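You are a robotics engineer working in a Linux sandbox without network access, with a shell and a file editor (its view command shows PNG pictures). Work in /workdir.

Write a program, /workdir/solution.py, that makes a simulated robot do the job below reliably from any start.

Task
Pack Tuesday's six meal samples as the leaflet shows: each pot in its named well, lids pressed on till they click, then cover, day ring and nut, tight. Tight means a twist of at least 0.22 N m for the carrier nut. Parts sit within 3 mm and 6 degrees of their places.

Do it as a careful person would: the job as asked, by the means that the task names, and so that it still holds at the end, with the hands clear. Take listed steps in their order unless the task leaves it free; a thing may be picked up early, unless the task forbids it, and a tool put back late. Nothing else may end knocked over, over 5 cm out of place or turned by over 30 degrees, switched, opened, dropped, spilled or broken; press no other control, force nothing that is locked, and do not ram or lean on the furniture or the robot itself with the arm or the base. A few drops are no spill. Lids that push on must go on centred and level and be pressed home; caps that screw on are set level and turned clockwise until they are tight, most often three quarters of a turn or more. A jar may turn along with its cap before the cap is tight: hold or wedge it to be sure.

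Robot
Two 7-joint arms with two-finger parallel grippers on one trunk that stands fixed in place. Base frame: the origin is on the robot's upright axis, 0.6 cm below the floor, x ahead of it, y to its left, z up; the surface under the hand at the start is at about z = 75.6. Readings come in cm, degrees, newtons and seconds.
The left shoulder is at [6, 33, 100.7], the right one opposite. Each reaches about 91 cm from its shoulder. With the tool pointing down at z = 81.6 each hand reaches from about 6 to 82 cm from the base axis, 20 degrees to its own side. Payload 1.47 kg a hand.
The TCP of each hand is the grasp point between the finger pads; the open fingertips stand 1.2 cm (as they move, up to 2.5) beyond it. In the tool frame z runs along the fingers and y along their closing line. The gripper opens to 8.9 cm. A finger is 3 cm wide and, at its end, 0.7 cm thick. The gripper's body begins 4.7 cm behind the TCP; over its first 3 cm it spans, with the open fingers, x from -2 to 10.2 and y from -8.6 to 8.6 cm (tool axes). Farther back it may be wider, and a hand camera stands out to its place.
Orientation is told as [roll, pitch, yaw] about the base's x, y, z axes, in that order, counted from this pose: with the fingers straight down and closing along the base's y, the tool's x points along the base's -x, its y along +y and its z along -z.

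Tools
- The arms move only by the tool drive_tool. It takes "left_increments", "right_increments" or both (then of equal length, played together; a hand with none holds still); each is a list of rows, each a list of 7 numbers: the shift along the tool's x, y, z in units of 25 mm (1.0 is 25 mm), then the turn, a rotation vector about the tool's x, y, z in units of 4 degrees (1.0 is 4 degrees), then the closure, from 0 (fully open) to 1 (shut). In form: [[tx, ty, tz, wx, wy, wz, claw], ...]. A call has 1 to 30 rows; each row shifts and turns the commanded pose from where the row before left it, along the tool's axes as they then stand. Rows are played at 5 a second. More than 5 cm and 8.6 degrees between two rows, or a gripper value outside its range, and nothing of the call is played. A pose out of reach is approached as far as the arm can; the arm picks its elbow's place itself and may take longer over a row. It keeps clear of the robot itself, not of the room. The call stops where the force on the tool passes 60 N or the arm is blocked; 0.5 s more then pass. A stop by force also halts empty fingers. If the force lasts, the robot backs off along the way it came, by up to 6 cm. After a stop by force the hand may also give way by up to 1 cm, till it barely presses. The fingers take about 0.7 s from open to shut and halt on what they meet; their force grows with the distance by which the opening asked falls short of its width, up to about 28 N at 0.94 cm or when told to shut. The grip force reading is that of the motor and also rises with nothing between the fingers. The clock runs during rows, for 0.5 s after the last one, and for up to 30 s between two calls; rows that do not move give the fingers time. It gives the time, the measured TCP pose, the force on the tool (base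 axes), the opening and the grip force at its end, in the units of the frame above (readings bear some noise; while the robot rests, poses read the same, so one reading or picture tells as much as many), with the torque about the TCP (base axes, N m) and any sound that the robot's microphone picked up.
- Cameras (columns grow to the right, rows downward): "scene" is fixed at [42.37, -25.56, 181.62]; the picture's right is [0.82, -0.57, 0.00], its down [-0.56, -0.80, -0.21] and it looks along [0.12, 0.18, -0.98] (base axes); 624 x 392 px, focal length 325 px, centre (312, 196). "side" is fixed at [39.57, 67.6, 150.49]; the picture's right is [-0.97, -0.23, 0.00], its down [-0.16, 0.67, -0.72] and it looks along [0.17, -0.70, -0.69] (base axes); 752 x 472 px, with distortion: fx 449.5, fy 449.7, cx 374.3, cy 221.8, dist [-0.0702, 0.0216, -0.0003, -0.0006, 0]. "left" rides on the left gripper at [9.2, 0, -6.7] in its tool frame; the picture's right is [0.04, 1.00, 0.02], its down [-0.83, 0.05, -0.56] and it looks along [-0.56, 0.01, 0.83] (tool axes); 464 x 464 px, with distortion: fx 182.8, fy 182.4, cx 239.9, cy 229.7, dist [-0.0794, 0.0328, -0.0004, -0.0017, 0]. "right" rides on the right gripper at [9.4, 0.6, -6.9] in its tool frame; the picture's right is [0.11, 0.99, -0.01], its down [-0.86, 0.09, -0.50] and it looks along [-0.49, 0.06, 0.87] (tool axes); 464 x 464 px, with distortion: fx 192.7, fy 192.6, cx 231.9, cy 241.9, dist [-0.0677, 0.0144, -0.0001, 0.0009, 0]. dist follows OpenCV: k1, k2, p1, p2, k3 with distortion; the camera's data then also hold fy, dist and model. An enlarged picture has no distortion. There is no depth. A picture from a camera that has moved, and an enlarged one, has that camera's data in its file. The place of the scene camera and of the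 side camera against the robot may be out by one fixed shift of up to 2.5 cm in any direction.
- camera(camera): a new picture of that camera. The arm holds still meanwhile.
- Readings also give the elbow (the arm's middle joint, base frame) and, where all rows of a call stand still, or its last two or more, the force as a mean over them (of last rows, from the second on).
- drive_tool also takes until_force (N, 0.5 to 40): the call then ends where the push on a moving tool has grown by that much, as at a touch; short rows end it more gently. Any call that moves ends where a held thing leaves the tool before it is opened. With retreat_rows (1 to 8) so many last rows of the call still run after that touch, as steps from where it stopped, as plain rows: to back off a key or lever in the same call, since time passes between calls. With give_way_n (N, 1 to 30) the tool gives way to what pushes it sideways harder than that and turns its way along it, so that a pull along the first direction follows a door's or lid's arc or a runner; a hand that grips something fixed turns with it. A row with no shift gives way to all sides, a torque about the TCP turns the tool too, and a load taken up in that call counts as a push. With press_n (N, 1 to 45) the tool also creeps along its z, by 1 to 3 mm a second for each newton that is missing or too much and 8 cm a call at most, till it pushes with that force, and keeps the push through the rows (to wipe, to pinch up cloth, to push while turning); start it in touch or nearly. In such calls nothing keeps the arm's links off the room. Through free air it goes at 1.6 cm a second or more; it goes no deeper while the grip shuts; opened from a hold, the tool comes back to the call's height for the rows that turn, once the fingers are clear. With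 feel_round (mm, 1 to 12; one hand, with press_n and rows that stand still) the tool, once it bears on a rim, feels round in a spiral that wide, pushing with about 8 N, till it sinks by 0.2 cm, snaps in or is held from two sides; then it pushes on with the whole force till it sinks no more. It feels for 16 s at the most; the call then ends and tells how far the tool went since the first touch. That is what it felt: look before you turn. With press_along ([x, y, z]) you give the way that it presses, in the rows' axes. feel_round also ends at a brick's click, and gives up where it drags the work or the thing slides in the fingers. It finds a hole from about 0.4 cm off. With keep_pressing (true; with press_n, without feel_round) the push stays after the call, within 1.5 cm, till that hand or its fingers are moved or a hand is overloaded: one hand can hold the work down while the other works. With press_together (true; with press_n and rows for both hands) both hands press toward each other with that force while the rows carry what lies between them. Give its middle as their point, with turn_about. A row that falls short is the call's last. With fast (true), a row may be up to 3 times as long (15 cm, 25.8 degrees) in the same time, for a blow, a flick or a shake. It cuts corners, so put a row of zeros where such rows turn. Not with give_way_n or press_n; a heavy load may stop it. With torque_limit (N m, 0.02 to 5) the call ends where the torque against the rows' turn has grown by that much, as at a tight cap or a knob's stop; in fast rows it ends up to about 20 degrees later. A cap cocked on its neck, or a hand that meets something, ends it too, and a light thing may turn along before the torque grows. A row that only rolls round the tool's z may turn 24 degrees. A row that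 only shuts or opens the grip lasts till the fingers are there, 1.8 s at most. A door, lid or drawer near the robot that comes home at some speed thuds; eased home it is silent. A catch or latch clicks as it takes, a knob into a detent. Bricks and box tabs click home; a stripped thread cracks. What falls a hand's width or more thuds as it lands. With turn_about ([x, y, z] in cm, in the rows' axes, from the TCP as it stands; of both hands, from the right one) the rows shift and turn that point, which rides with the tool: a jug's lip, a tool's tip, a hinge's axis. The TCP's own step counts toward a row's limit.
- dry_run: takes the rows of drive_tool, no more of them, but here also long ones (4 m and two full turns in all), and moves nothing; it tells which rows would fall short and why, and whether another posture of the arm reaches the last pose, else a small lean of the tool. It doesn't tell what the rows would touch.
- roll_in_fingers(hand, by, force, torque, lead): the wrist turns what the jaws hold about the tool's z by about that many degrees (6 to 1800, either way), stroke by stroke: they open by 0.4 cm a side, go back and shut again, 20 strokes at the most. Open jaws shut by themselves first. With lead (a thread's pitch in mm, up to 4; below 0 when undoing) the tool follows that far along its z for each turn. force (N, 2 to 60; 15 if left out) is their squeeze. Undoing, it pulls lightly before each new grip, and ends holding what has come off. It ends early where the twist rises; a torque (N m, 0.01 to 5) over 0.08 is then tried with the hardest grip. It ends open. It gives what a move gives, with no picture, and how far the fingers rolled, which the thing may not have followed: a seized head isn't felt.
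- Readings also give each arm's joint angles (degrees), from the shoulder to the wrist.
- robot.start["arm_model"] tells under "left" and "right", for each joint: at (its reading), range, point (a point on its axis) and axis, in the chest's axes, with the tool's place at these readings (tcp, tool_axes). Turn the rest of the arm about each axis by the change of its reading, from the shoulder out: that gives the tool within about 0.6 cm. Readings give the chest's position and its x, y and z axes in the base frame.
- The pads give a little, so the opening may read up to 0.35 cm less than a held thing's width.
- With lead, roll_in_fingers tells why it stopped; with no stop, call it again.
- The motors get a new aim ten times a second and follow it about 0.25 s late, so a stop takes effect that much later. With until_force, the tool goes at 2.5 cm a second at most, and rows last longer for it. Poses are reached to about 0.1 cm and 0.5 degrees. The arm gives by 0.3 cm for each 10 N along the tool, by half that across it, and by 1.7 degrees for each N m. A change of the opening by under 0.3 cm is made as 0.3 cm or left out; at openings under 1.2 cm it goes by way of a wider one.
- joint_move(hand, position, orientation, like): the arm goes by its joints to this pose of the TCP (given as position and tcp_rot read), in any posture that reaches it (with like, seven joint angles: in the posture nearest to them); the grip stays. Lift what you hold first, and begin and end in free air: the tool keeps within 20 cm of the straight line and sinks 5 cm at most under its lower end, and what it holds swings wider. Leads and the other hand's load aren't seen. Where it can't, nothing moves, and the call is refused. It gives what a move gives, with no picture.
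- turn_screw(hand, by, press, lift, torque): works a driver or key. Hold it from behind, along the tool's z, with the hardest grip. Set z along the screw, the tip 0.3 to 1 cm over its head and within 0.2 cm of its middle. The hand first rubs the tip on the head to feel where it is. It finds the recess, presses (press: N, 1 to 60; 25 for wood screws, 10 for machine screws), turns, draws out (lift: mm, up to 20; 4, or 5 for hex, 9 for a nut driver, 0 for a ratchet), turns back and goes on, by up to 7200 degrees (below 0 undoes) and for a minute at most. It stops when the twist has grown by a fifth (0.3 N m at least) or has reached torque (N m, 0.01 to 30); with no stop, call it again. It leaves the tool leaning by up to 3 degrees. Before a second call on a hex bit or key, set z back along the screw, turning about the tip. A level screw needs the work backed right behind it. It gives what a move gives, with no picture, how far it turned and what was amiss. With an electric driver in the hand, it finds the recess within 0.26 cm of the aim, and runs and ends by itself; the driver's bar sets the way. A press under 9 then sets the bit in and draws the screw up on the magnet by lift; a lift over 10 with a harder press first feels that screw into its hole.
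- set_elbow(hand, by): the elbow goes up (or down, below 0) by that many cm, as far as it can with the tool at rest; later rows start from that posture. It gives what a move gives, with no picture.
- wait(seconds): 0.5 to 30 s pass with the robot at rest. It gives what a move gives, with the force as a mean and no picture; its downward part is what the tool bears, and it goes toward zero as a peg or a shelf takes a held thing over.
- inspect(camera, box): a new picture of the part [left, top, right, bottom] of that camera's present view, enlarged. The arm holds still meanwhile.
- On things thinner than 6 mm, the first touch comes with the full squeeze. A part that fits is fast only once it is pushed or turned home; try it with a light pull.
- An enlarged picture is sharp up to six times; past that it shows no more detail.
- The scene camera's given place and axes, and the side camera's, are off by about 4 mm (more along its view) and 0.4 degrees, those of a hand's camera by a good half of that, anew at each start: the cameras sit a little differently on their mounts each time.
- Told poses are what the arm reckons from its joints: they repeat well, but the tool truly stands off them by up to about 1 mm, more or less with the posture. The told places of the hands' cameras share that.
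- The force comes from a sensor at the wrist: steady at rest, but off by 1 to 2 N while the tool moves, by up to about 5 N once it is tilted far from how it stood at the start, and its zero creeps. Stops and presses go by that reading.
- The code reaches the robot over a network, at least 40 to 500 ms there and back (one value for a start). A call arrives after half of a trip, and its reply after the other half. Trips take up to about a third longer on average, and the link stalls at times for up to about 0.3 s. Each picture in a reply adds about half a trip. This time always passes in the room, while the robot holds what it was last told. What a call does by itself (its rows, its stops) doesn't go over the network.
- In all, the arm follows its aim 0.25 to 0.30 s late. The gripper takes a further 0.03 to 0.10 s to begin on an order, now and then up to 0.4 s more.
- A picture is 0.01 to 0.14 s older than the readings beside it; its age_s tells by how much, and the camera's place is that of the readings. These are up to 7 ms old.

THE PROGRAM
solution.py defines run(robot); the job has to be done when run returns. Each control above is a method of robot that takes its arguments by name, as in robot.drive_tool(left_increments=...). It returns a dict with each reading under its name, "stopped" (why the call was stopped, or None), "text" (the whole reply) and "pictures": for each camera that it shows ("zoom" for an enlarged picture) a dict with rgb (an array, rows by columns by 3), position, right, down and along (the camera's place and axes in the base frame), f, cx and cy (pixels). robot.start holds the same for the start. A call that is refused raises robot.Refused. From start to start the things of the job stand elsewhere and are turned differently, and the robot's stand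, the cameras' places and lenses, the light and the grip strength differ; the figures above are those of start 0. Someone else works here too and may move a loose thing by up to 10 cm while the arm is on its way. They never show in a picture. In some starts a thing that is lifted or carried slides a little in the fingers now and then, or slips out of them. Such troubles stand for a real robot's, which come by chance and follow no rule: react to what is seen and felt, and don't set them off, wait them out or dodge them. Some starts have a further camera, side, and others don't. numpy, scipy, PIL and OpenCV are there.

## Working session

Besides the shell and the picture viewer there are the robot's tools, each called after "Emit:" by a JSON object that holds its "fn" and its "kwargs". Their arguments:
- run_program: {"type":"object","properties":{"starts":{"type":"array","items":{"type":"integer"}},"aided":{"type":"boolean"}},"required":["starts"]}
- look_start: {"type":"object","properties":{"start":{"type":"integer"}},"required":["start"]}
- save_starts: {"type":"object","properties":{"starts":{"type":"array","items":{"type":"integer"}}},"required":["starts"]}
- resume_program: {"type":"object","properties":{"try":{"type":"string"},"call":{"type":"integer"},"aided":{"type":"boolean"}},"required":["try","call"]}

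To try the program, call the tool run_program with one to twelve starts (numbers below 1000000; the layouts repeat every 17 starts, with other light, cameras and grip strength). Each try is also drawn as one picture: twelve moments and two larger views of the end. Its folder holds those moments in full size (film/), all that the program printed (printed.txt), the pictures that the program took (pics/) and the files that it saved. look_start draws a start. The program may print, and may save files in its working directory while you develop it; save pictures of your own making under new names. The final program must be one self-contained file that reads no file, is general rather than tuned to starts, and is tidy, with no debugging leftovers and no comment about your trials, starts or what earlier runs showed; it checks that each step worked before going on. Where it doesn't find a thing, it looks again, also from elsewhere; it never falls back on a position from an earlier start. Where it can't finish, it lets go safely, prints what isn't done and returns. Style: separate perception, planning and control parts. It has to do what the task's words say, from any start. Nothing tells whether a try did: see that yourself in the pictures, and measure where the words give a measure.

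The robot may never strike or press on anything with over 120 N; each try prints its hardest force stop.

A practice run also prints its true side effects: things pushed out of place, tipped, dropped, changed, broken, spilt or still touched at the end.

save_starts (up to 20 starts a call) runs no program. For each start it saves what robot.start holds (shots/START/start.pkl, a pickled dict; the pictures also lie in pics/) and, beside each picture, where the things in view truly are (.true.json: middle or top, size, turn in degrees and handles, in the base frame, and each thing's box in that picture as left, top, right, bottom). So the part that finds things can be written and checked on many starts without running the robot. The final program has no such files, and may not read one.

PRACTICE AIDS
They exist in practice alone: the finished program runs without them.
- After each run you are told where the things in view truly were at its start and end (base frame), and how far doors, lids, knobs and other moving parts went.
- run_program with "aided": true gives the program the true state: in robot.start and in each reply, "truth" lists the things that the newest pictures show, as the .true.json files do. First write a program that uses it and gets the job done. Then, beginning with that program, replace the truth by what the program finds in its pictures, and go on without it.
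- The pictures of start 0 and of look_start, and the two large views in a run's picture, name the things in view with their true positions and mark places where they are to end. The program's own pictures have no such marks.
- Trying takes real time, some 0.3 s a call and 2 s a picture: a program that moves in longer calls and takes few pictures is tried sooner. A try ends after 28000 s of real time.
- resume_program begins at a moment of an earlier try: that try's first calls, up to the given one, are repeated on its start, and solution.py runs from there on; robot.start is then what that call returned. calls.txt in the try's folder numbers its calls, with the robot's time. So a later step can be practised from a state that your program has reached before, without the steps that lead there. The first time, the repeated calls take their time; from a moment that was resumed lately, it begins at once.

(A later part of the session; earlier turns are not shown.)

```bash
cd /workdir && wc -l src/*.py && cat src/1_model.py src/2_vision.py
```

```text
  332 src/1_model.py
  237 src/2_vision.py
  280 src/3_survey.py
  379 src/4_plan.py
  191 src/6_control.py
  512 src/8_job.py
 1931 total
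"""Packs Tuesday's meal samples: six pots, six lids, the cover, the day ring and the nut.

Lengths are in cm, angles in degrees and forces in N, in the robot's base frame.
The file has five parts: models of the things, perception, planning, control and the job.
"""
import itertools
from dataclasses import dataclass, field, replace

import cv2
import numpy as np
from scipy import ndimage
from scipy.optimize import linear_sum_assignment
from scipy.spatial.transform import Rotation

# ======================================================================================
# Models of the things
# ======================================================================================

UP, LEVEL = np.array([0.0, 0.0, 1.0]), np.array([1.0, 1.0, 0.0])
POTS = ("peas", "stew", "soup", "berries", "carrots", "mash")  # in the leaflet's order
NEAR, FAR, ALL = 1, -1, 0  # the half of a rim that a camera sees as an edge


class Setback(Exception):
    """A step didn't go as planned; the robot looks at everything anew before it goes on."""


def kind_of(name):
    return "pot" if name in POTS else name.split()[-1]


def lid_step(pot):
    return f"lid on the {pot}"


def unit(vectors):
    return vectors / np.maximum(np.linalg.norm(vectors, axis=-1, keepdims=True), 1e-9)


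def grid(*ticks):
    return np.array(list(itertools.product(*ticks)), float)


def rotation(vector):
    return Rotation.from_rotvec(vector, degrees=True).as_matrix()


def heading(angle):
    """Level unit vectors at these angles from the base's x."""
    angle = np.radians(angle)
    return np.stack([np.cos(angle), np.sin(angle), np.zeros_like(angle)], -1)


def bearing(vector):
    return np.degrees(np.arctan2(vector[..., 1], vector[..., 0]))


def level_distance(a, b):
    return np.linalg.norm(np.asarray(a)[..., :2] - np.asarray(b)[..., :2], axis=-1)


def angle_between(a, b):
    return np.degrees(np.arccos(np.clip(a @ b, -1, 1)))


@dataclass(frozen=True)
class Shape:
    """A round part at its nominal size; heights count from its underside."""
    stack: tuple  # the cylinders that it fills: (radius, bottom, top); the last is gripped
    face: tuple   # the coloured disc that is seen from above: (radius, height)
    rims: tuple   # its sharp circles: (radius, height, visible half)
    tips: tuple   # how high the fingertips may stand in a grasp, the surest first


SHAPES = {
    "pot": Shape(((2.64, 0.0, 5.9),), (2.5, 5.65),
                 ((2.5, 5.9, ALL), (2.5, 5.4, ALL), (2.64, 2.2, NEAR), (2.645, 3.9, NEAR),
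                  (2.59, 0.08, NEAR)), (3.0, 4.3)),
    "lid": Shape(((3.0, 0.0, 1.63),), (2.95, 1.55),
                 ((2.98, 1.55, FAR), (2.88, 1.63, NEAR), (3.0, 1.5, NEAR), (3.0, 0.0, NEAR)),
                 (0.35, 0.7, 1.12)),
    "cover": Shape(((7.6, 0.0, 0.4), (1.68, 0.4, 1.9)), (7.59, 0.4),
                   ((7.59, 0.4, ALL), (1.68, 1.9, ALL), (0.49, 1.9, ALL)), (0.7,)),
    "ring": Shape(((2.64, 0.0, 1.3),), (2.58, 1.25),
                  ((2.53, 1.3, ALL), (2.64, 1.18, NEAR), (2.64, 0.03, NEAR), (0.59, 1.3, ALL)), (0.3, 0.65)),
    "nut": Shape(((1.66, 0.0, 1.9),), (1.6, 1.85),
                 ((1.53, 1.9, ALL), (1.62, 0.5, NEAR), (0.46, 1.9, ALL)), (0.4, 1.15)),
}


def rim_samples(base, axes, rims, count=48):
    """Points on coaxial circles, as rows of: point, outward normal, tangent, visible half."""
    ring = heading(np.arange(count) * 360 / count)
    outward, tangent = ring @ axes.T, np.cross(UP, ring) @ axes.T
    return np.vstack([
        np.column_stack([base + height * axes[:, 2] + radius * outward, outward, tangent,
                         np.full(count, half)]) for radius, height, half in rims])


@dataclass
class Cylinder:
    base: np.ndarray
    axis: np.ndarray
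    radius: float
    height: float

    def distance(self, points):
        """Distance of the points from the surface, below zero inside."""
        offset = points - self.base
        along = offset @ self.axis
        out = np.sqrt(np.maximum((offset * offset).sum(-1) - along ** 2, 0)) - self.radius
        over = np.abs(along - self.height / 2) - self.height / 2
        return (np.hypot(np.maximum(out, 0), np.maximum(over, 0))
                + np.minimum(np.maximum(out, over), 0))

    def shrunk(self, by):
        return Cylinder(self.base + by / 4 * self.axis, self.axis, self.radius - by, self.height - by / 2)

    def hides(self, points, eye):
        """Whether it stands between each point and the eye."""
        start, ray = points - self.base, eye - points
        height, rise = start @ self.axis, ray @ self.axis + 1e-9
        ends = np.sort(np.stack([-height / rise, (self.height - height) / rise]), 0).clip(0, 1)
        start = start - height[..., None] * self.axis
        ray = ray - rise[..., None] * self.axis
        nearest = np.clip(-(start * ray).sum(-1) / ((ray * ray).sum(-1) + 1e-9), *ends)
        miss = np.linalg.norm(start + nearest[..., None] * ray, axis=-1)
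        return (ends[1] > ends[0]) & (miss < self.radius + 0.05)


@dataclass
class Box:
    """An upright block, turned about the vertical."""
    centre: np.ndarray
    yaw: float
    half: np.ndarray

    def __post_init__(self):
        self.axes = rotation(self.yaw * UP)

    def distance(self, points):
        out = np.abs((points - self.centre) @ self.axes) - self.half
        return np.linalg.norm(np.maximum(out, 0), axis=-1) + np.minimum(out.max(-1), 0)

    def hides(self, points, eye):
        start, ray = (points - self.centre) @ self.axes, (eye - points) @ self.axes + 1e-9
        ends = np.sort(np.stack([-self.half - start, self.half - start]) / ray, 0)
        return ends[0].max(-1).clip(0, 1) < ends[1].min(-1).clip(0, 1)


@dataclass(eq=False)
class Part:
    name: str
    kind: str
    scale: float
    base: np.ndarray  # the middle of its underside
    axes: np.ndarray = field(default_factory=lambda: np.eye(3))
    clarity: float = 1.0  # how well the views from afar bore it out

    @property
    def shape(self):
        return SHAPES[self.kind]

    @property
    def axis(self):
        return self.axes[:, 2]

    @property
    def lean(self):
        return angle_between(self.axis, UP)

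    @property
    def radius(self):
        return self.shape.stack[0][0] * self.scale

    @property
    def height(self):
        return self.shape.stack[-1][2] * self.scale

    @property
    def grip_width(self):
        return 2 * self.shape.stack[-1][0] * self.scale

    @property
    def grip_depth(self):
        """How far the fingers reach down its sides, and so how far it can slide in them."""
        return self.height - self.shape.tips[0] * self.scale

    @property
    def middle(self):
        return self.base + self.axis * self.height / 2

    @property
    def top(self):
        return self.base + self.axis * self.height

    def rims(self):
        return rim_samples(self.base, self.axes, [
            (r * self.scale, h * self.scale, half) for r, h, half in self.shape.rims])

    def solids(self):
        return [Cylinder(self.base + self.axis * low * self.scale, self.axis, r * self.scale,
                         (high - low) * self.scale) for r, low, high in self.shape.stack]

    def moved(self, shift, turn=np.eye(3), pivot=np.zeros(3)):
        return replace(self, base=turn @ (self.base - pivot) + pivot + shift, axes=turn @ self.axes)

    def upright_at(self, base):
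        return replace(self, base=np.array(base, float), axes=np.eye(3))


@dataclass
class Carrier:
    """The plate with its six wells and its post; heights count from the top of the plate."""
    centre: np.ndarray
    yaw: float  # towards the first well
    scale: float
    names: tuple = ()  # of the wells, counter-clockwise

    PLATE_RADIUS, PLATE_HEIGHT = 11.0, 1.22
    WELL_CIRCLE, WELL_INSIDE, WELL_OUTSIDE, WELL_HEIGHT = 7.28, 2.717, 3.212, 1.42
    POST_RADIUS, SHOULDER, ROD_RADIUS, ROD_TOP = 0.92, 6.47, 0.4, 11.32
    WELL_FACE = (2.97, 1.2)  # the circle that a well's wall makes from above: radius, height

    @property
    def table(self):
        return self.centre[2] - self.PLATE_HEIGHT * self.scale

    def wells(self):
        return self.centre + self.WELL_CIRCLE * self.scale * heading(self.yaw + 60 * np.arange(6))

    def well(self, name):
        return self.wells()[self.names.index(name)]

    def on_post(self, height):
        return self.centre + UP * height * self.scale

    def rims(self):
        inside, outside, top = self.scale * np.array(
            [self.WELL_INSIDE, self.WELL_OUTSIDE, self.WELL_HEIGHT])
        rims = [(outside, top, FAR), (outside, 0, NEAR), (inside, 0.88 * top, NEAR), (inside, 0, FAR)]
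        return np.vstack([rim_samples(well, np.eye(3), rims, 36) for well in self.wells()])

    def post(self):
        k = self.scale
        return [Cylinder(self.centre, UP, self.POST_RADIUS * k, self.SHOULDER * k),
                Cylinder(self.centre, UP, self.ROD_RADIUS * k, self.ROD_TOP * k)]

    def solids(self):
        k = self.scale
        plate = Cylinder(self.on_post(-self.PLATE_HEIGHT), UP, self.PLATE_RADIUS * k,
                         self.PLATE_HEIGHT * k)
        return [plate] + self.post() + [
            Cylinder(well, UP, self.WELL_OUTSIDE * k, self.WELL_HEIGHT * k) for well in self.wells()]


@dataclass
class Tray:
    centre: np.ndarray  # of its underside
    yaw: float
    scale: float
    half: np.ndarray    # from its centre to its rim, along and across

    HALF_SIZE, FLOOR_HEIGHT, RIM_HEIGHT = np.array([17.85, 12.75]), 0.52, 1.5

    def corners(self):
        signs = np.array([[1, 1, 0], [1, -1, 0], [-1, 1, 0], [-1, -1, 0]])
        return self.centre + signs * np.r_[self.half, 0] @ rotation(self.yaw * UP).T

    def floor(self):
        return Box(self.centre, self.yaw, np.r_[self.half, self.FLOOR_HEIGHT * self.scale])

    def rim(self):
        """Its sloping walls, each as two steps."""
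        (a, b), top = self.half, self.RIM_HEIGHT * self.scale
        return [Box(self.centre + side * (out + 0.6 - thick) * heading(self.yaw + turn), self.yaw + turn,
                    np.array([thick, length + 0.5, height]))
                for turn, out, length in ((0, a, b), (90, b, a)) for side in (-1, 1)
                for thick, height in ((0.4, 0.67 * top), (0.27, top))]


@dataclass
class Cart:
    front: np.ndarray  # a point on the front edge of its top
    yaw: float

    SHELF_DEPTH, SHELF_HEIGHT = 35.8, 14.1  # the lip of the shelf on which the leaflet stands

    def top(self):
        return Box(self.front + 25 * heading(self.yaw) - 10 * UP, self.yaw, np.array([26.0, 60.0, 10.0]))

    def shelf(self):
        """The space that the shelf and the leaflet take up."""
        centre = self.front + (self.SHELF_DEPTH + 9.7) * heading(self.yaw) + (self.SHELF_HEIGHT + 29) * UP
        return Box(centre, self.yaw, np.array([10.0, 32.0, 30.0]))


@dataclass
class Scene:
    """What the robot believes about the things before it."""
    carrier: Carrier
    cart: Cart
    trays: list = field(default_factory=list)
    loose: list = field(default_factory=list)   # the parts that are not packed
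    packed: dict = field(default_factory=dict)  # the parts in the carrier, by their step

    def with_carrier_moved(self, shift, turn):
        centre, turning = self.carrier.centre, rotation(turn * UP)
        return replace(
            self, carrier=replace(self.carrier, centre=centre + shift, yaw=self.carrier.yaw + turn),
            packed={step: part.moved(shift, turning, centre) for step, part in self.packed.items()})

    def floor_under(self, point):
        place = np.r_[point[:2], self.carrier.table]
        on_tray = any(tray.floor().distance(place) < 0 for tray in self.trays)
        return place + UP * on_tray * Tray.FLOOR_HEIGHT * self.carrier.scale

    def part_solids(self, without=()):
        parts = [part for part in [*self.loose, *self.packed.values()] if part not in without]
        return [solid for part in parts for solid in part.solids()]

    def things(self, without=()):
        """The cylinders of the carrier and of the parts."""
        return self.carrier.solids() + self.part_solids(without)

    def obstacles(self, without=()):
        """All that a hand keeps clear of; the cart's top is lowered to let fingertips near it."""
        top = self.cart.top()
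        return [replace(top, centre=top.centre - 0.5 * UP), self.cart.shelf(), *self.things(without),
                *(side for tray in self.trays for side in tray.rim())]


# ======================================================================================
# Perception
# ======================================================================================

class View:
    """A picture and its camera; error is the camera's shift and turn on its mount."""

    def __init__(self, picture, error=np.zeros(6), hand=()):
        self.picture = picture
        self.hand = list(hand)  # the solids of the hand that carries the camera
        axes = np.column_stack([picture[key] for key in ("right", "down", "along")])
        self.eye = np.asarray(picture["position"]) + axes @ error[:3]
        self.axes = axes @ rotation(error[3:])
        self.size = np.array(picture["rgb"].shape[1::-1])
        self.blurred = {}

    def corrected(self, error):
        return View(self.picture, error, self.hand)

    def project(self, points):
        data = self.picture
        local = (points - self.eye) @ self.axes
        depth = np.maximum(local[..., 2], 0.01)
        x, y = np.clip(local[..., 0] / depth, -2, 2), np.clip(local[..., 1] / depth, -2, 2)
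        if data.get("dist") is not None:
            k1, k2, p1, p2, k3 = data["dist"]
            r2 = np.minimum(x * x + y * y, 3.0)
            gain = 1 + r2 * (k1 + r2 * (k2 + r2 * k3))
            x, y = (x * gain + 2 * p1 * x * y + p2 * (r2 + 2 * x * x),
                    y * gain + p1 * (r2 + 2 * y * y) + 2 * p2 * x * y)
        return np.stack([data["f"] * x + data["cx"], data.get("fy", data["f"]) * y + data["cy"]], -1)

    def shows(self, points, blockers=()):
        pixels = self.project(points)
        seen = ((pixels > 3) & (pixels < self.size - 3)).all(-1)
        for solid in [*self.hand, *blockers]:
            seen &= ~solid.hides(points, self.eye)
        return seen

    def sample(self, pixels, blur=0.5):
        """The colours at a two-dimensional array of pixel places."""
        if blur not in self.blurred:
            self.blurred[blur] = cv2.GaussianBlur(np.asarray(self.picture["rgb"], np.float32), (0, 0), blur)
        pixels = (pixels - 0.5).astype(np.float32)
        return cv2.remap(self.blurred[blur], pixels[..., 0], pixels[..., 1], cv2.INTER_LINEAR,
                         borderMode=cv2.BORDER_REPLICATE)

    def pixels_per_cm(self, point):
        return self.picture["f"] / max((point - self.eye) @ self.axes[:, 2], 5.0)

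    def edges_across(self, pixels, normals, span):
        """The strongest edges within span of each pixel: their offsets and their weights."""
        steps = np.arange(-np.ceil(span) - 2, np.ceil(span) + 2.1, 0.5)
        profile = self.sample(pixels[:, None] + normals[:, None] * steps[:, None], 0.7)
        slope = np.linalg.norm(ndimage.gaussian_filter1d(profile, 1.3, axis=1, order=1), axis=2)
        before, here, after = slope[:, 3:-5], slope[:, 4:-4], slope[:, 5:-3]
        strength = here / (1.0 + profile[:, 4:-4].mean(2) / 60) * ((here > before) & (here >= after))
        offset = steps[4:-4] + 0.25 * (before - after) / np.minimum(before - 2 * here + after, -1e-6)
        best = np.argsort(-strength, axis=1)[:, :4]
        strength = np.take_along_axis(strength, best, 1)
        return np.take_along_axis(offset, best, 1), strength ** 3 / (1 + strength ** 3)


@dataclass
class Fit:
    values: np.ndarray
    support: float  # the share of the visible rim points that lie on an edge
    count: int      # how many rim points were visible

    @property
    def clarity(self):
        """The support, lessened where it rests on few points."""
        return self.support * self.count / (self.count + 30)


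def visible_rims(view, samples, blockers):
    facing = (unit(view.eye - samples[:, :3]) * samples[:, 3:6]).sum(1)
    half = samples[:, 9]
    return ((half == ALL) | (facing * half > 0.03)) & view.shows(samples[:, :3], blockers)


def rim_normals(view, samples):
    """The directions, in the picture, that cross the rims."""
    along = view.project(samples[:, :3] + 0.01 * samples[:, 6:9]) - view.project(samples[:, :3])
    return unit(along[:, ::-1] * [1, -1])


def rim_scores(views, samples, shifts, blockers=(), slack=0.1):
    """For each shift of the rims, roughly what share of them lies within `slack` of edges."""
    scores = [np.zeros((len(shifts), len(samples) // 2))]  # rims that few views show count less
    for view in views:
        if len(seen := samples[visible_rims(view, samples, blockers)]):
            pixels = view.project(seen[:, :3] + shifts[:, None])
            across = rim_normals(view, seen) * max(1.0, slack * view.pixels_per_cm(seen[0, :3]))
            before, after = view.sample(pixels - across), view.sample(pixels + across)
            contrast = ((after - before) ** 2).sum(2) / (6 + (before + after).mean(2) / 20) ** 2
            scores.append(contrast / (1 + contrast))
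    return np.hstack(scores).mean(1)


def fit_rims(views, model, spread, search, blockers=(), mount_spread=None):
    """Draws a model's rims onto the edges in the views, from up to `search` cm away.

    model(values) gives the rim samples; the values start at zero and have this prior spread.
    With mount_spread, the camera's error on its mount is fitted as six further values.
    """
    size = len(spread)
    spread = np.r_[spread, [] if mount_spread is None else mount_spread]
    values = np.zeros(len(spread))
    nudges = np.vstack([0 * spread, np.diag(spread * 1e-3)])
    support, count = 0.0, 0
    for stage, reach in enumerate([*np.geomspace(search, 0.12, 5), 0.08]):
        trials = [model(trial[:size]) for trial in values + nudges]
        if stage % 3 == 0:
            visible = [visible_rims(view, trials[0], blockers) for view in views]
        rows = []
        for view, seen in zip(views, visible):
            if not seen.any():
                continue
            cameras = [view if mount_spread is None else view.corrected(trial[size:])
                       for trial in values + nudges]
            samples = trials[0][seen]
            pixels = np.stack([c.project(t[seen, :3]) for c, t in zip(cameras, trials)])
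            normals = rim_normals(cameras[0], samples)
            span = max(reach * view.pixels_per_cm(samples[:, :3].mean(0)), 2.0)
            slopes = ((pixels[1:] - pixels[0]) * normals).sum(2).T * 1e3
            offsets, weights = view.edges_across(pixels[0], normals, span)
            rows.append((slopes / span, offsets / span, weights))
        if not rows:
            return Fit(values, 0.0, 0)
        slopes, offsets, weights = (np.vstack(column) for column in zip(*rows))
        step = np.zeros(len(spread))
        for width in (0.6, 0.5, 0.4, 0.33, 0.33):
            match = weights * np.exp(-0.5 * ((offsets - (slopes @ step)[:, None]) / width) ** 2)
            total = match.sum(1)
            target = (match * offsets).sum(1) / (total + 1e-9)
            weighted = slopes.T * (total / (total + 0.3) / width ** 2)
            step = np.linalg.solve(weighted @ slopes + np.eye(len(spread)),
                                   weighted @ target - values / spread)
        values = values + step * spread
        on_edge = np.abs(offsets - (slopes @ step)[:, None]) < 0.7
        support, count = float((weights * on_edge).max(1).mean()), len(weights)
    return Fit(values, support, count)


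class TopView:
    """A view redrawn as a map of the level plane through `middle`; rows run along x."""
    STEP = 0.2

    def __init__(self, view, middle, reach, blockers=()):
        xs, ys = (np.arange(-half, half, self.STEP) for half in np.broadcast_to(reach, 2))
        self.points = middle + np.stack(np.meshgrid(xs, ys, [0.0], indexing="ij"), -1)[:, :, 0]
        blur = max(0.5, 0.4 * self.STEP * view.pixels_per_cm(middle))
        self.colours = view.sample(view.project(self.points), min(blur, 2.5))
        coarse = view.shows(self.points[2::4, 2::4], blockers).astype(np.float32)
        self.seen = cv2.resize(coarse, (len(ys), len(xs)), interpolation=cv2.INTER_NEAREST)
        smooth = cv2.GaussianBlur(self.colours, (0, 0), 0.7)
        dx, dy = np.gradient(smooth, axis=(0, 1))
        floor = (1.0 + smooth.mean(2) / 35) ** 2
        weight = self.seen / ((dx * dx + dy * dy).sum(2) + floor)
        # The strength of the edges, times the cosine and the sine of twice their direction.
        self.edges = (dx * dx - dy * dy).sum(2) * weight, 2 * (dx * dy).sum(2) * weight

    def circles(self, radius):
        """How much of a circle round each point is an edge, and how much of it is in view."""
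        ticks = np.arange(-int(radius / self.STEP) - 3, int(radius / self.STEP) + 4) * self.STEP
        x, y = np.meshgrid(ticks, ticks, indexing="ij")
        ring = np.exp(-0.5 * ((np.hypot(x, y) - radius) / (0.5 * self.STEP)) ** 2)
        ring, twice = ring / ring.sum(), 2 * np.arctan2(y, x)

        def gather(image, kernel):
            return cv2.filter2D(image, -1, kernel, borderType=cv2.BORDER_CONSTANT)

        score = gather(self.edges[0], ring * np.cos(twice)) + gather(self.edges[1], ring * np.sin(twice))
        return score, gather(self.seen, ring)


def find_carrier(view, middle, reach, scales, tops=(Carrier.WELL_FACE,)):
    """The best place for the plate and a ring of six circles, each like one of `tops`."""
    plate_map = TopView(view, middle, reach)
    top_maps = [TopView(view, middle + UP * height * np.mean(scales), reach) for _, height in tops]
    best = (-1.0, None)
    for scale in scales:
        plate = ndimage.maximum_filter(plate_map.circles(Carrier.PLATE_RADIUS * scale)[0], 3)
        wells = np.max([top_map.circles(radius * scale)[0]
                        for top_map, (radius, _) in zip(top_maps, tops)], 0)
        for yaw in range(0, 60, 2):
            shifts = Carrier(np.zeros(3), yaw, scale).wells()[:, :2] / TopView.STEP
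            total = plate + sum(np.roll(wells, -shift, (0, 1)) for shift in shifts.round().astype(int))
            place = np.unravel_index(total.argmax(), total.shape)
            if total[place] / 7 > best[0]:
                best = (total[place] / 7, Carrier(plate_map.points[place], float(yaw), scale))
    return best


def fit_carrier(views, carrier, spread, search, blockers=(), mount_spread=None):
    """Fits the wells; spread is that of x, y, z, yaw and scale."""
    def varied(values):
        return replace(carrier, centre=carrier.centre + values[:3], yaw=carrier.yaw + values[3],
                       scale=carrier.scale + values[4])

    fit = fit_rims(views, lambda values: varied(values).rims(), spread, search,
                   [*carrier.post(), *blockers], mount_spread)
    return varied(fit.values), fit


def sight_carrier(view, middle, reach):
    """The carrier as one view shows it, if its plate were as high as `middle`; or None."""
    score, carrier = find_carrier(view, middle, reach, np.arange(0.8, 1.17, 0.04))
    if score < 0.45:
        return None
    for search in (1.2, 0.5):
        carrier, _ = fit_carrier([view], carrier, [1, 1, 0.01, 3, 0.04], search)
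    return carrier


def at_height(carrier, view, height):
    """The carrier that looks the same in this view, with its plate at another height."""
    ratio = (view.eye[2] - height) / (view.eye[2] - carrier.centre[2])
    return replace(carrier, centre=view.eye + ratio * (carrier.centre - view.eye), scale=ratio * carrier.scale)


def triangulate_carrier(views, sightings):
    """The carrier where the lines of sight to its sightings cross."""
    rays = [unit(seen.centre - view.eye) for view, seen in zip(views, sightings)]
    across = [np.eye(3) - np.outer(ray, ray) for ray in rays]
    centre = np.linalg.solve(sum(across), sum(a @ view.eye for a, view in zip(across, views)))
    return at_height(sightings[0], views[0], centre[2])


def calibrate_camera(views, carrier):
    """Fits the carrier, of known height, together with the error of the camera that took the views."""
    results = [fit_carrier(views, carrier, [1, 1, 0.005, 3, 0.04], search, mount_spread=[0.25] * 6)
               for search in (1.5, 0.8, 0.5)]
    return max(results, key=lambda result: result[1].support)
```

```bash
cd /workdir && cat src/3_survey.py
```

```text
def find_tray(views, middle, scale):
    """The tray near `middle`, from the dark line of its rim, and how clear that line is."""
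    maps = [TopView(view, middle + UP * Tray.RIM_HEIGHT * scale, 32) for view in views]
    line = 0
    for top in maps:
        light = cv2.GaussianBlur(np.log(top.colours.mean(2) + 8), (0, 0), 0.7)
        darker = cv2.morphologyEx(light, cv2.MORPH_BLACKHAT, np.ones((7, 7)))
        line = line + top.seen * darker / (darker + 0.15)
    line /= np.maximum(sum(top.seen for top in maps), 1)
    size, best = len(line), (-1.0, None)
    for yaw in np.arange(-90, 90, 0.75):
        turn = cv2.getRotationMatrix2D((size / 2, size / 2), -yaw, 1)
        turned = cv2.warpAffine(line, turn, (size, size))
        nominal = np.round(Tray.HALF_SIZE * scale / TopView.STEP).astype(int)
        ends, sides = cv2.blur(turned, (2 * nominal[1] - 9, 1)), cv2.blur(turned, (1, 2 * nominal[0] - 9))
        for a, b in itertools.product(*(2 * nominal[:, None] + [-1, 0, 1])):
            total = (np.roll(ends, a // 2, 0) + np.roll(ends, a // 2 - a, 0)
                     + np.roll(sides, b // 2, 1) + np.roll(sides, b // 2 - b, 1)) / 4
            place = np.unravel_index(total.argmax(), total.shape)
            if total[place] > best[0]:
                offset = np.r_[np.add(place, [a % 2 / 2, b % 2 / 2]) - size / 2, 0] * TopView.STEP
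                best = (total[place], Tray(middle + rotation(yaw * UP) @ offset, yaw, scale,
                                           np.array([a, b]) / 2 * TopView.STEP))
    return best


def line_contrast(view, anchors, yaw, lengths):
    """For lines through the anchors, square to yaw: how much lighter their far side is."""
    points = anchors[:, None] + lengths[:, None] * heading(yaw + 90)
    pixels = view.project(points)
    normals = unit(view.project(points + 0.1 * heading(yaw + 90)) - pixels)[..., ::-1] * [-1, 1]
    before, after = (np.log(view.sample(pixels + side * normals, 1.0).mean(2) + 8) for side in (-1.5, 1.5))
    inside = ((pixels > 3) & (pixels < view.size - 3)).all(-1)
    return (np.tanh((after - before) / 0.15) * inside).mean(1)


def find_cart(front_views, shelf_views, carrier, trays):
    """The cart, from the lines of its front edge and of its shelf's lip."""
    best = (-np.inf, None)
    for yaw in np.arange(-10, 10.1, 0.5):
        ahead = heading(yaw)
        fronts = carrier.on_post(-Carrier.PLATE_HEIGHT) - np.arange(9, 32, 0.15)[:, None] * ahead
        lips = fronts + Cart.SHELF_DEPTH * ahead + Cart.SHELF_HEIGHT * UP
        edge = sum(np.abs(line_contrast(view, fronts, yaw, np.arange(-42, 42, 1.5))) for view in front_views)
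        lip = sum(line_contrast(view, lips, yaw, np.arange(-20, 20, 1.5)) for view in shelf_views)
        score = edge + 0.7 * ndimage.maximum_filter1d(lip, 3)
        for tray in trays:
            score[fronts @ ahead > (tray.corners() @ ahead).min() + 1.5] -= 1
        if score.max() > best[0]:
            best = (score.max(), Cart(fronts[score.argmax()], yaw))
    return best[1]


# Each colour as: redness, greenness against blue, and lightness against the grey round it.
COLOURS = {
    "peas": (0.01, 0.47, 0.10), "stew": (0.36, 0.12, 0.01), "soup": (0.62, 0.07, 0.14),
    "berries": (0.12, -0.31, 0.03), "carrots": (0.56, 0.22, 0.20), "mash": (0.13, 0.16, 0.20),
    "lid": (-0.40, -0.32, 0.15), "cover": (0.04, 0.04, 0.20), "nut": (0.05, 0.04, -0.10),
    "Monday ring": (-0.45, 0.08, 0.10), "Tuesday ring": (0.38, 0.44, 0.21),
    "Wednesday ring": (0.42, -0.15, 0.18),
}


def colours_at(view, points, middle, reach=12):
    """The colours at rows of points, against the grey of the level square round `middle`."""
    ticks = np.linspace(-reach, reach, 40)
    around = middle + np.stack(np.meshgrid(ticks, ticks, [0.0]), -1)[:, :, 0]
    greys = np.log(view.sample(view.project(around), 1.5)[view.shows(around)] + 4)
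    casts = greys - greys.mean(1, keepdims=True)
    off_grey = np.linalg.norm(casts - np.median(casts, 0), axis=1)
    cast = np.median(casts[off_grey <= np.median(off_grey)], 0)
    red, green, blue = rgb = np.moveaxis((view.sample(view.project(points)) + 4) / np.exp(cast), 2, 0)
    return np.stack([(red - (green + blue) / 2) / rgb.max(0), 0.866 * (green - blue) / rgb.max(0),
                     0.25 * (np.log(rgb.max(0)) - np.median(greys))], 2)


def mean_colour(views, points, blockers):
    seen = [(view, view.shows(points, blockers)) for view in views]
    colours = [np.median(colours_at(view, points[None, shown], points.mean(0))[0], 0)
               for view, shown in seen if shown.mean() > 0.4]
    return np.mean(colours, 0) if colours else np.full(3, 9.0)


def colour_costs(colours, names):
    known = np.array([COLOURS[name] for name in names])
    return ((np.reshape(colours, (-1, 1, 3)) - known) ** 2).sum(2)


def well_colour(views, carrier, well):
    ring = carrier.scale * (3.03 * heading(np.arange(0, 360, 10.0)) + Carrier.WELL_HEIGHT * UP)
    return mean_colour(views, well + ring, carrier.post())


def name_wells(views, carrier):
    colours = [well_colour(views, carrier, well) for well in carrier.wells()]
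    return tuple(POTS[index] for index in linear_sum_assignment(colour_costs(colours, POTS))[1])


def face_colour(views, part, blockers):
    radius, height = part.scale * np.array(part.shape.face)
    spots = np.vstack([share * radius * heading(np.arange(0, 360, 20.0)) for share in (0.45, 0.6, 0.75)])
    return mean_colour(views, part.base + (spots + height * UP) @ part.axes.T, blockers)


def fit_part(views, part, spread, search, blockers=(), axes=np.eye(3)):
    """Fits a part's rims; spread is that of its shifts along, and its turns about, the axes."""
    def varied(values):
        return part.moved(axes @ values[:3], rotation(axes @ values[3:]), part.middle)

    fits = [fit_rims(views, lambda values: varied(values).rims(), spread, reach, blockers)
            for reach in {0.2, search}]
    fit = max(fits, key=lambda fit: fit.support)
    return varied(fit.values), fit


# How far a part may be from where it is thought to be: shifts along and turns about x, y, z.
STANDING = [0.5, 0.5, 0.02, 0.01, 0.01, 0.01]
SEATED = [0.1, 0.1, 0.05, 0.01, 0.01, 0.01]
ON_THREAD = [0.08, 0.08, 0.4, 0.01, 0.01, 0.01]
IN_HAND = [0.3, 0.05, 0.3, 0.5, 3.0, 0.5]  # in tool axes
UNSETTLED = [0.5, 0.5, 0.5, 5.0, 5.0, 5.0]
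CLEAR_FIT, CLEAR_ASSEMBLY = 0.58, 0.5  # the supports from which on a fit is believed
SURE_SIGHT = 0.6  # a part that seems to stand, but less clearly than this, may have fallen over


def find_loose(view, part, blockers):
    """Fits a part from close by; it keeps its height and its lean unless the view clearly says otherwise."""
    kept, freed = (fit_part([view], part, spread, 0.6, blockers) for spread in (STANDING, UNSETTLED))
    leans = angle_between(freed[0].axis, part.axis) > 3
    return freed if freed[1].support > kept[1].support + (0.1 if leans else 0.2) else kept


def find_held(view, part, axes):
    """Fits a part that may have slid or swung between the fingers of a tool with these axes."""
    kept = fit_part([view], part, IN_HAND, 0.5, axes=axes)
    options = [(kept[1].support + 0.08, kept)]
    for turn, tries in ((0, 5), (-7, 2), (7, 2), (-15, 1), (15, 1)):
        swung = part.moved(0, rotation(turn * axes[:, 1]), part.middle)
        shifts = grid(np.arange(-1.5, 1.6, 0.1), [0], np.arange(-0.3, part.grip_depth + 0.2, 0.1)) @ axes.T
        scores = rim_scores([view], swung.rims(), shifts)
        for _ in range(tries):
            shift = shifts[scores.argmax()]
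            scores[np.linalg.norm(shifts - shift, axis=1) < 0.35] = 0
            slid, fit = fit_part([view], swung.moved(shift), IN_HAND, 0.2, axes=axes)
            if fit.count > 0.6 * kept[1].count:
                options.append((fit.support - angle_between(slid.axis, part.axis) / 150, (slid, fit)))
    return max(options, key=lambda option: option[0])[1]


def circle_places(views, middle, reach, radius, blockers=()):
    """Where the views agree on a level circle of this radius, the clearest first."""
    maps = [TopView(view, middle, reach, blockers) for view in views]
    scores, shares = zip(*(top.circles(radius) for top in maps))
    score = sum(ndimage.maximum_filter(one, 3) for one in scores) / np.maximum(sum(shares), 1.5)
    score = cv2.GaussianBlur(score, (0, 0), 0.7)
    peaks = (score == ndimage.maximum_filter(score, 11)) & (score > 0.25)
    return maps[0].points[peaks][np.argsort(-score[peaks])]


def find_standing(views, scene, kind, names):
    """Those of the named parts of one kind that stand upright on a tray or on the cart."""
    scale, solids = scene.carrier.scale, scene.things()
    radius, height = scale * np.array(SHAPES[kind].face)
    middle = scene.carrier.on_post(Tray.FLOOR_HEIGHT - Carrier.PLATE_HEIGHT) + height * UP
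    guesses = (Part(kind, kind, scale, scene.floor_under(place))
               for place in circle_places(views, middle, (28, 48), radius, [scene.cart.shelf()]))
    free = (part for part in guesses if all(solid.distance(part.middle) > 0.7 * radius for solid in solids))
    found, colours, doubts, blockers = [], [], [], [scene.cart.shelf(), *solids]
    shifts = grid(*[np.linspace(-1.2, 1.2, 17)] * 2, [0])
    for part in itertools.islice(free, len(names) + 9):
        near = [view for view in views if view.shows(part.top)]
        part = part.moved(shifts[rim_scores(near, part.rims(), shifts, blockers).argmax()])
        part, fit = fit_part(near, part, STANDING, 0.4, blockers)
        if fit.support > 0.45 and all(level_distance(part.base, other.base) > radius for other in found):
            found.append(replace(part, clarity=fit.clarity))
            colours.append(face_colour(near, part, blockers))
            doubts.append(0.3 * (1 - fit.support))
    costs = np.minimum(colour_costs(colours, names) + np.reshape(doubts, (-1, 1)), 0.25)
    return [replace(found[i], name=names[j]) for i, j in zip(*linear_sum_assignment(costs))
            if costs[i, j] < 0.25]


def coloured_places(views, scene, name, spacing, blockers):
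    """Places above the cart at which the views agree on the named colour, the likeliest first."""
    places = grid(scene.cart.front[0] + np.arange(0, 48, spacing),
                  scene.carrier.centre[1] + np.arange(-46, 46, spacing),
                  scene.carrier.table + np.arange(1.5, 9, spacing))
    spots = places[:, None] + spacing * grid(*[(-0.7, 0, 0.7)] * 2, [0])
    shades = np.linspace(0.5, 1.1, 5)[:, None] * COLOURS[name]
    votes, voters = np.zeros(len(places)), np.full(len(places), 0.5)
    for view in views:
        if (seen := view.shows(places, blockers)).any():
            colours = colours_at(view, spots[seen], places[seen].mean(0), 25)
            misses = ((colours[:, :, None] - shades) ** 2).sum(3) / (shades ** 2).sum(1)
            votes[seen] += np.sqrt(np.exp(-misses.min(2) / 0.2).mean(1))
            voters += seen
    return places[np.argsort(-votes / voters)]


def find_fallen(views, scene, name):
    """The named part where it leans, lies on its side or rests on something; or None."""
    part = Part(name, kind_of(name), scene.carrier.scale, np.zeros(3))
    size, blockers = part.radius, [scene.cart.shelf(), *(solid.shrunk(0.2) for solid in scene.things())]
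    turns = [rotation(lean * heading(way)) for lean in range(0, 110 if part.kind == "pot" else 55, 13)
             for way in np.linspace(0, 360, int(27 * np.sin(np.radians(lean))) + 1, endpoint=False)]
    shifts = size * grid(*[np.linspace(-0.4, 0.4, 7)] * 2, (-0.3, -0.15, 0, 0.15, 0.3))

    def rests(guess, slack):
        """Whether it about touches the cart or a thing on it, without standing inside of it."""
        points = np.vstack([guess.middle, guess.rims()[:, :3]])
        gaps = np.min([solid.distance(points) for solid in (scene.cart.top(), *blockers)], 0)
        return gaps[0] > 0.2 and gaps.min() < slack and np.quantile(gaps, 0.15) > -slack / 2

    guesses = []
    for place in coloured_places(views, scene, name, 0.7 * size, blockers)[:80]:
        near = [view for view in views if view.shows(place, blockers)]
        close = [solid for solid in blockers if solid.distance(place) < size + 4]
        turned = [part.moved(place - part.middle, turn, part.middle) for turn in turns]
        scores = np.array([rim_scores(near, guess.rims()[::3], shifts, close, 0.07 * size) for guess in turned])
        for index in np.argsort(-scores.max(1))[:3]:
            if rests(guess := turned[index].moved(shifts[scores[index].argmax()]), 1.0 + 0.2 * size):
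                guesses.append((scores[index].max(), guess, near))
    found = []
    for _, guess, near in sorted(guesses, key=lambda guess: -guess[0])[:50]:
        for search in (0.25 * size, 0.4):
            guess, fit = fit_part(near, guess, UNSETTLED, search, blockers)
        if rests(guess, 1.0):
            found.append(replace(guess, clarity=fit.clarity))
    return max((guess for guess in found if guess.clarity > CLEAR_FIT), key=lambda guess: guess.clarity,
               default=None)


def find_parts(views, scene, names):
    """Puts those of the named parts that the views show among the scene's loose parts."""
    for kind in ("cover", "pot", "lid", "ring", "nut"):
        if wanted := [name for name in names if kind_of(name) == kind]:
            scene.loose += find_standing(views, scene, kind, wanted)


def fit_assembly(views, scene, search, blockers=()):
    """The scene with the carrier, and all that is packed in it, where the views show them."""
    carrier = scene.carrier
    parts = [part for step, part in scene.packed.items()
             if lid_step(step) not in scene.packed and part.kind not in ("ring", "nut")]
    plate = [(Carrier.PLATE_RADIUS * carrier.scale, 0.0, FAR)]
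    samples = np.vstack([carrier.rims(), rim_samples(carrier.centre, np.eye(3), plate, 120),
                         *(part.rims() for part in parts)])

    def model(values):
        turned = (samples[:, :9] - np.r_[carrier.centre, np.zeros(6)]).reshape(-1, 3)
        turned = (turned @ rotation(values[3] * UP).T).reshape(-1, 9)
        return np.column_stack([turned[:, :3] + carrier.centre + values[:3], turned[:, 3:], samples[:, 9]])

    cores = [solid.shrunk(0.2) for solid in scene.part_solids()]
    fit = fit_rims(views, model, [0.5, 0.5, 0.1, 3], search, [*blockers, *carrier.post(), *cores])
    return scene.with_carrier_moved(np.r_[fit.values[:2], 0], fit.values[3]), fit


def find_assembly(view, scene):
    """Like fit_assembly, for a carrier that may have been moved and turned; or None."""
    fitted, fit = fit_assembly([view], scene, 0.6)
    if fit.support > CLEAR_ASSEMBLY:
        return fitted
    carrier = scene.carrier
    tops = (Carrier.WELL_FACE, SHAPES["pot"].face, (SHAPES["lid"].face[0], 6.3))
    _, seen = find_carrier(view, carrier.centre, 26, [carrier.scale], tops)
    options = []
    for turn in (seen.yaw - carrier.yaw + 30) % 60 - 30 + np.arange(-180, 180, 60):
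        moved, fit = fit_assembly([view], scene.with_carrier_moved(seen.centre - carrier.centre, turn), 1.2)
        doubt = abs(turn) / 1000 - fit.support
        for name in POTS:
            if name not in moved.packed:
                doubt += colour_costs(well_colour([view], moved.carrier, moved.carrier.well(name)), [name]).item()
            elif lid_step(name) not in moved.packed:
                doubt += colour_costs(face_colour([view], moved.packed[name], ()), [name]).item()
        if fit.support > CLEAR_ASSEMBLY:
            options.append((doubt, moved))
    return min(options, key=lambda option: option[0])[1] if options else None
```

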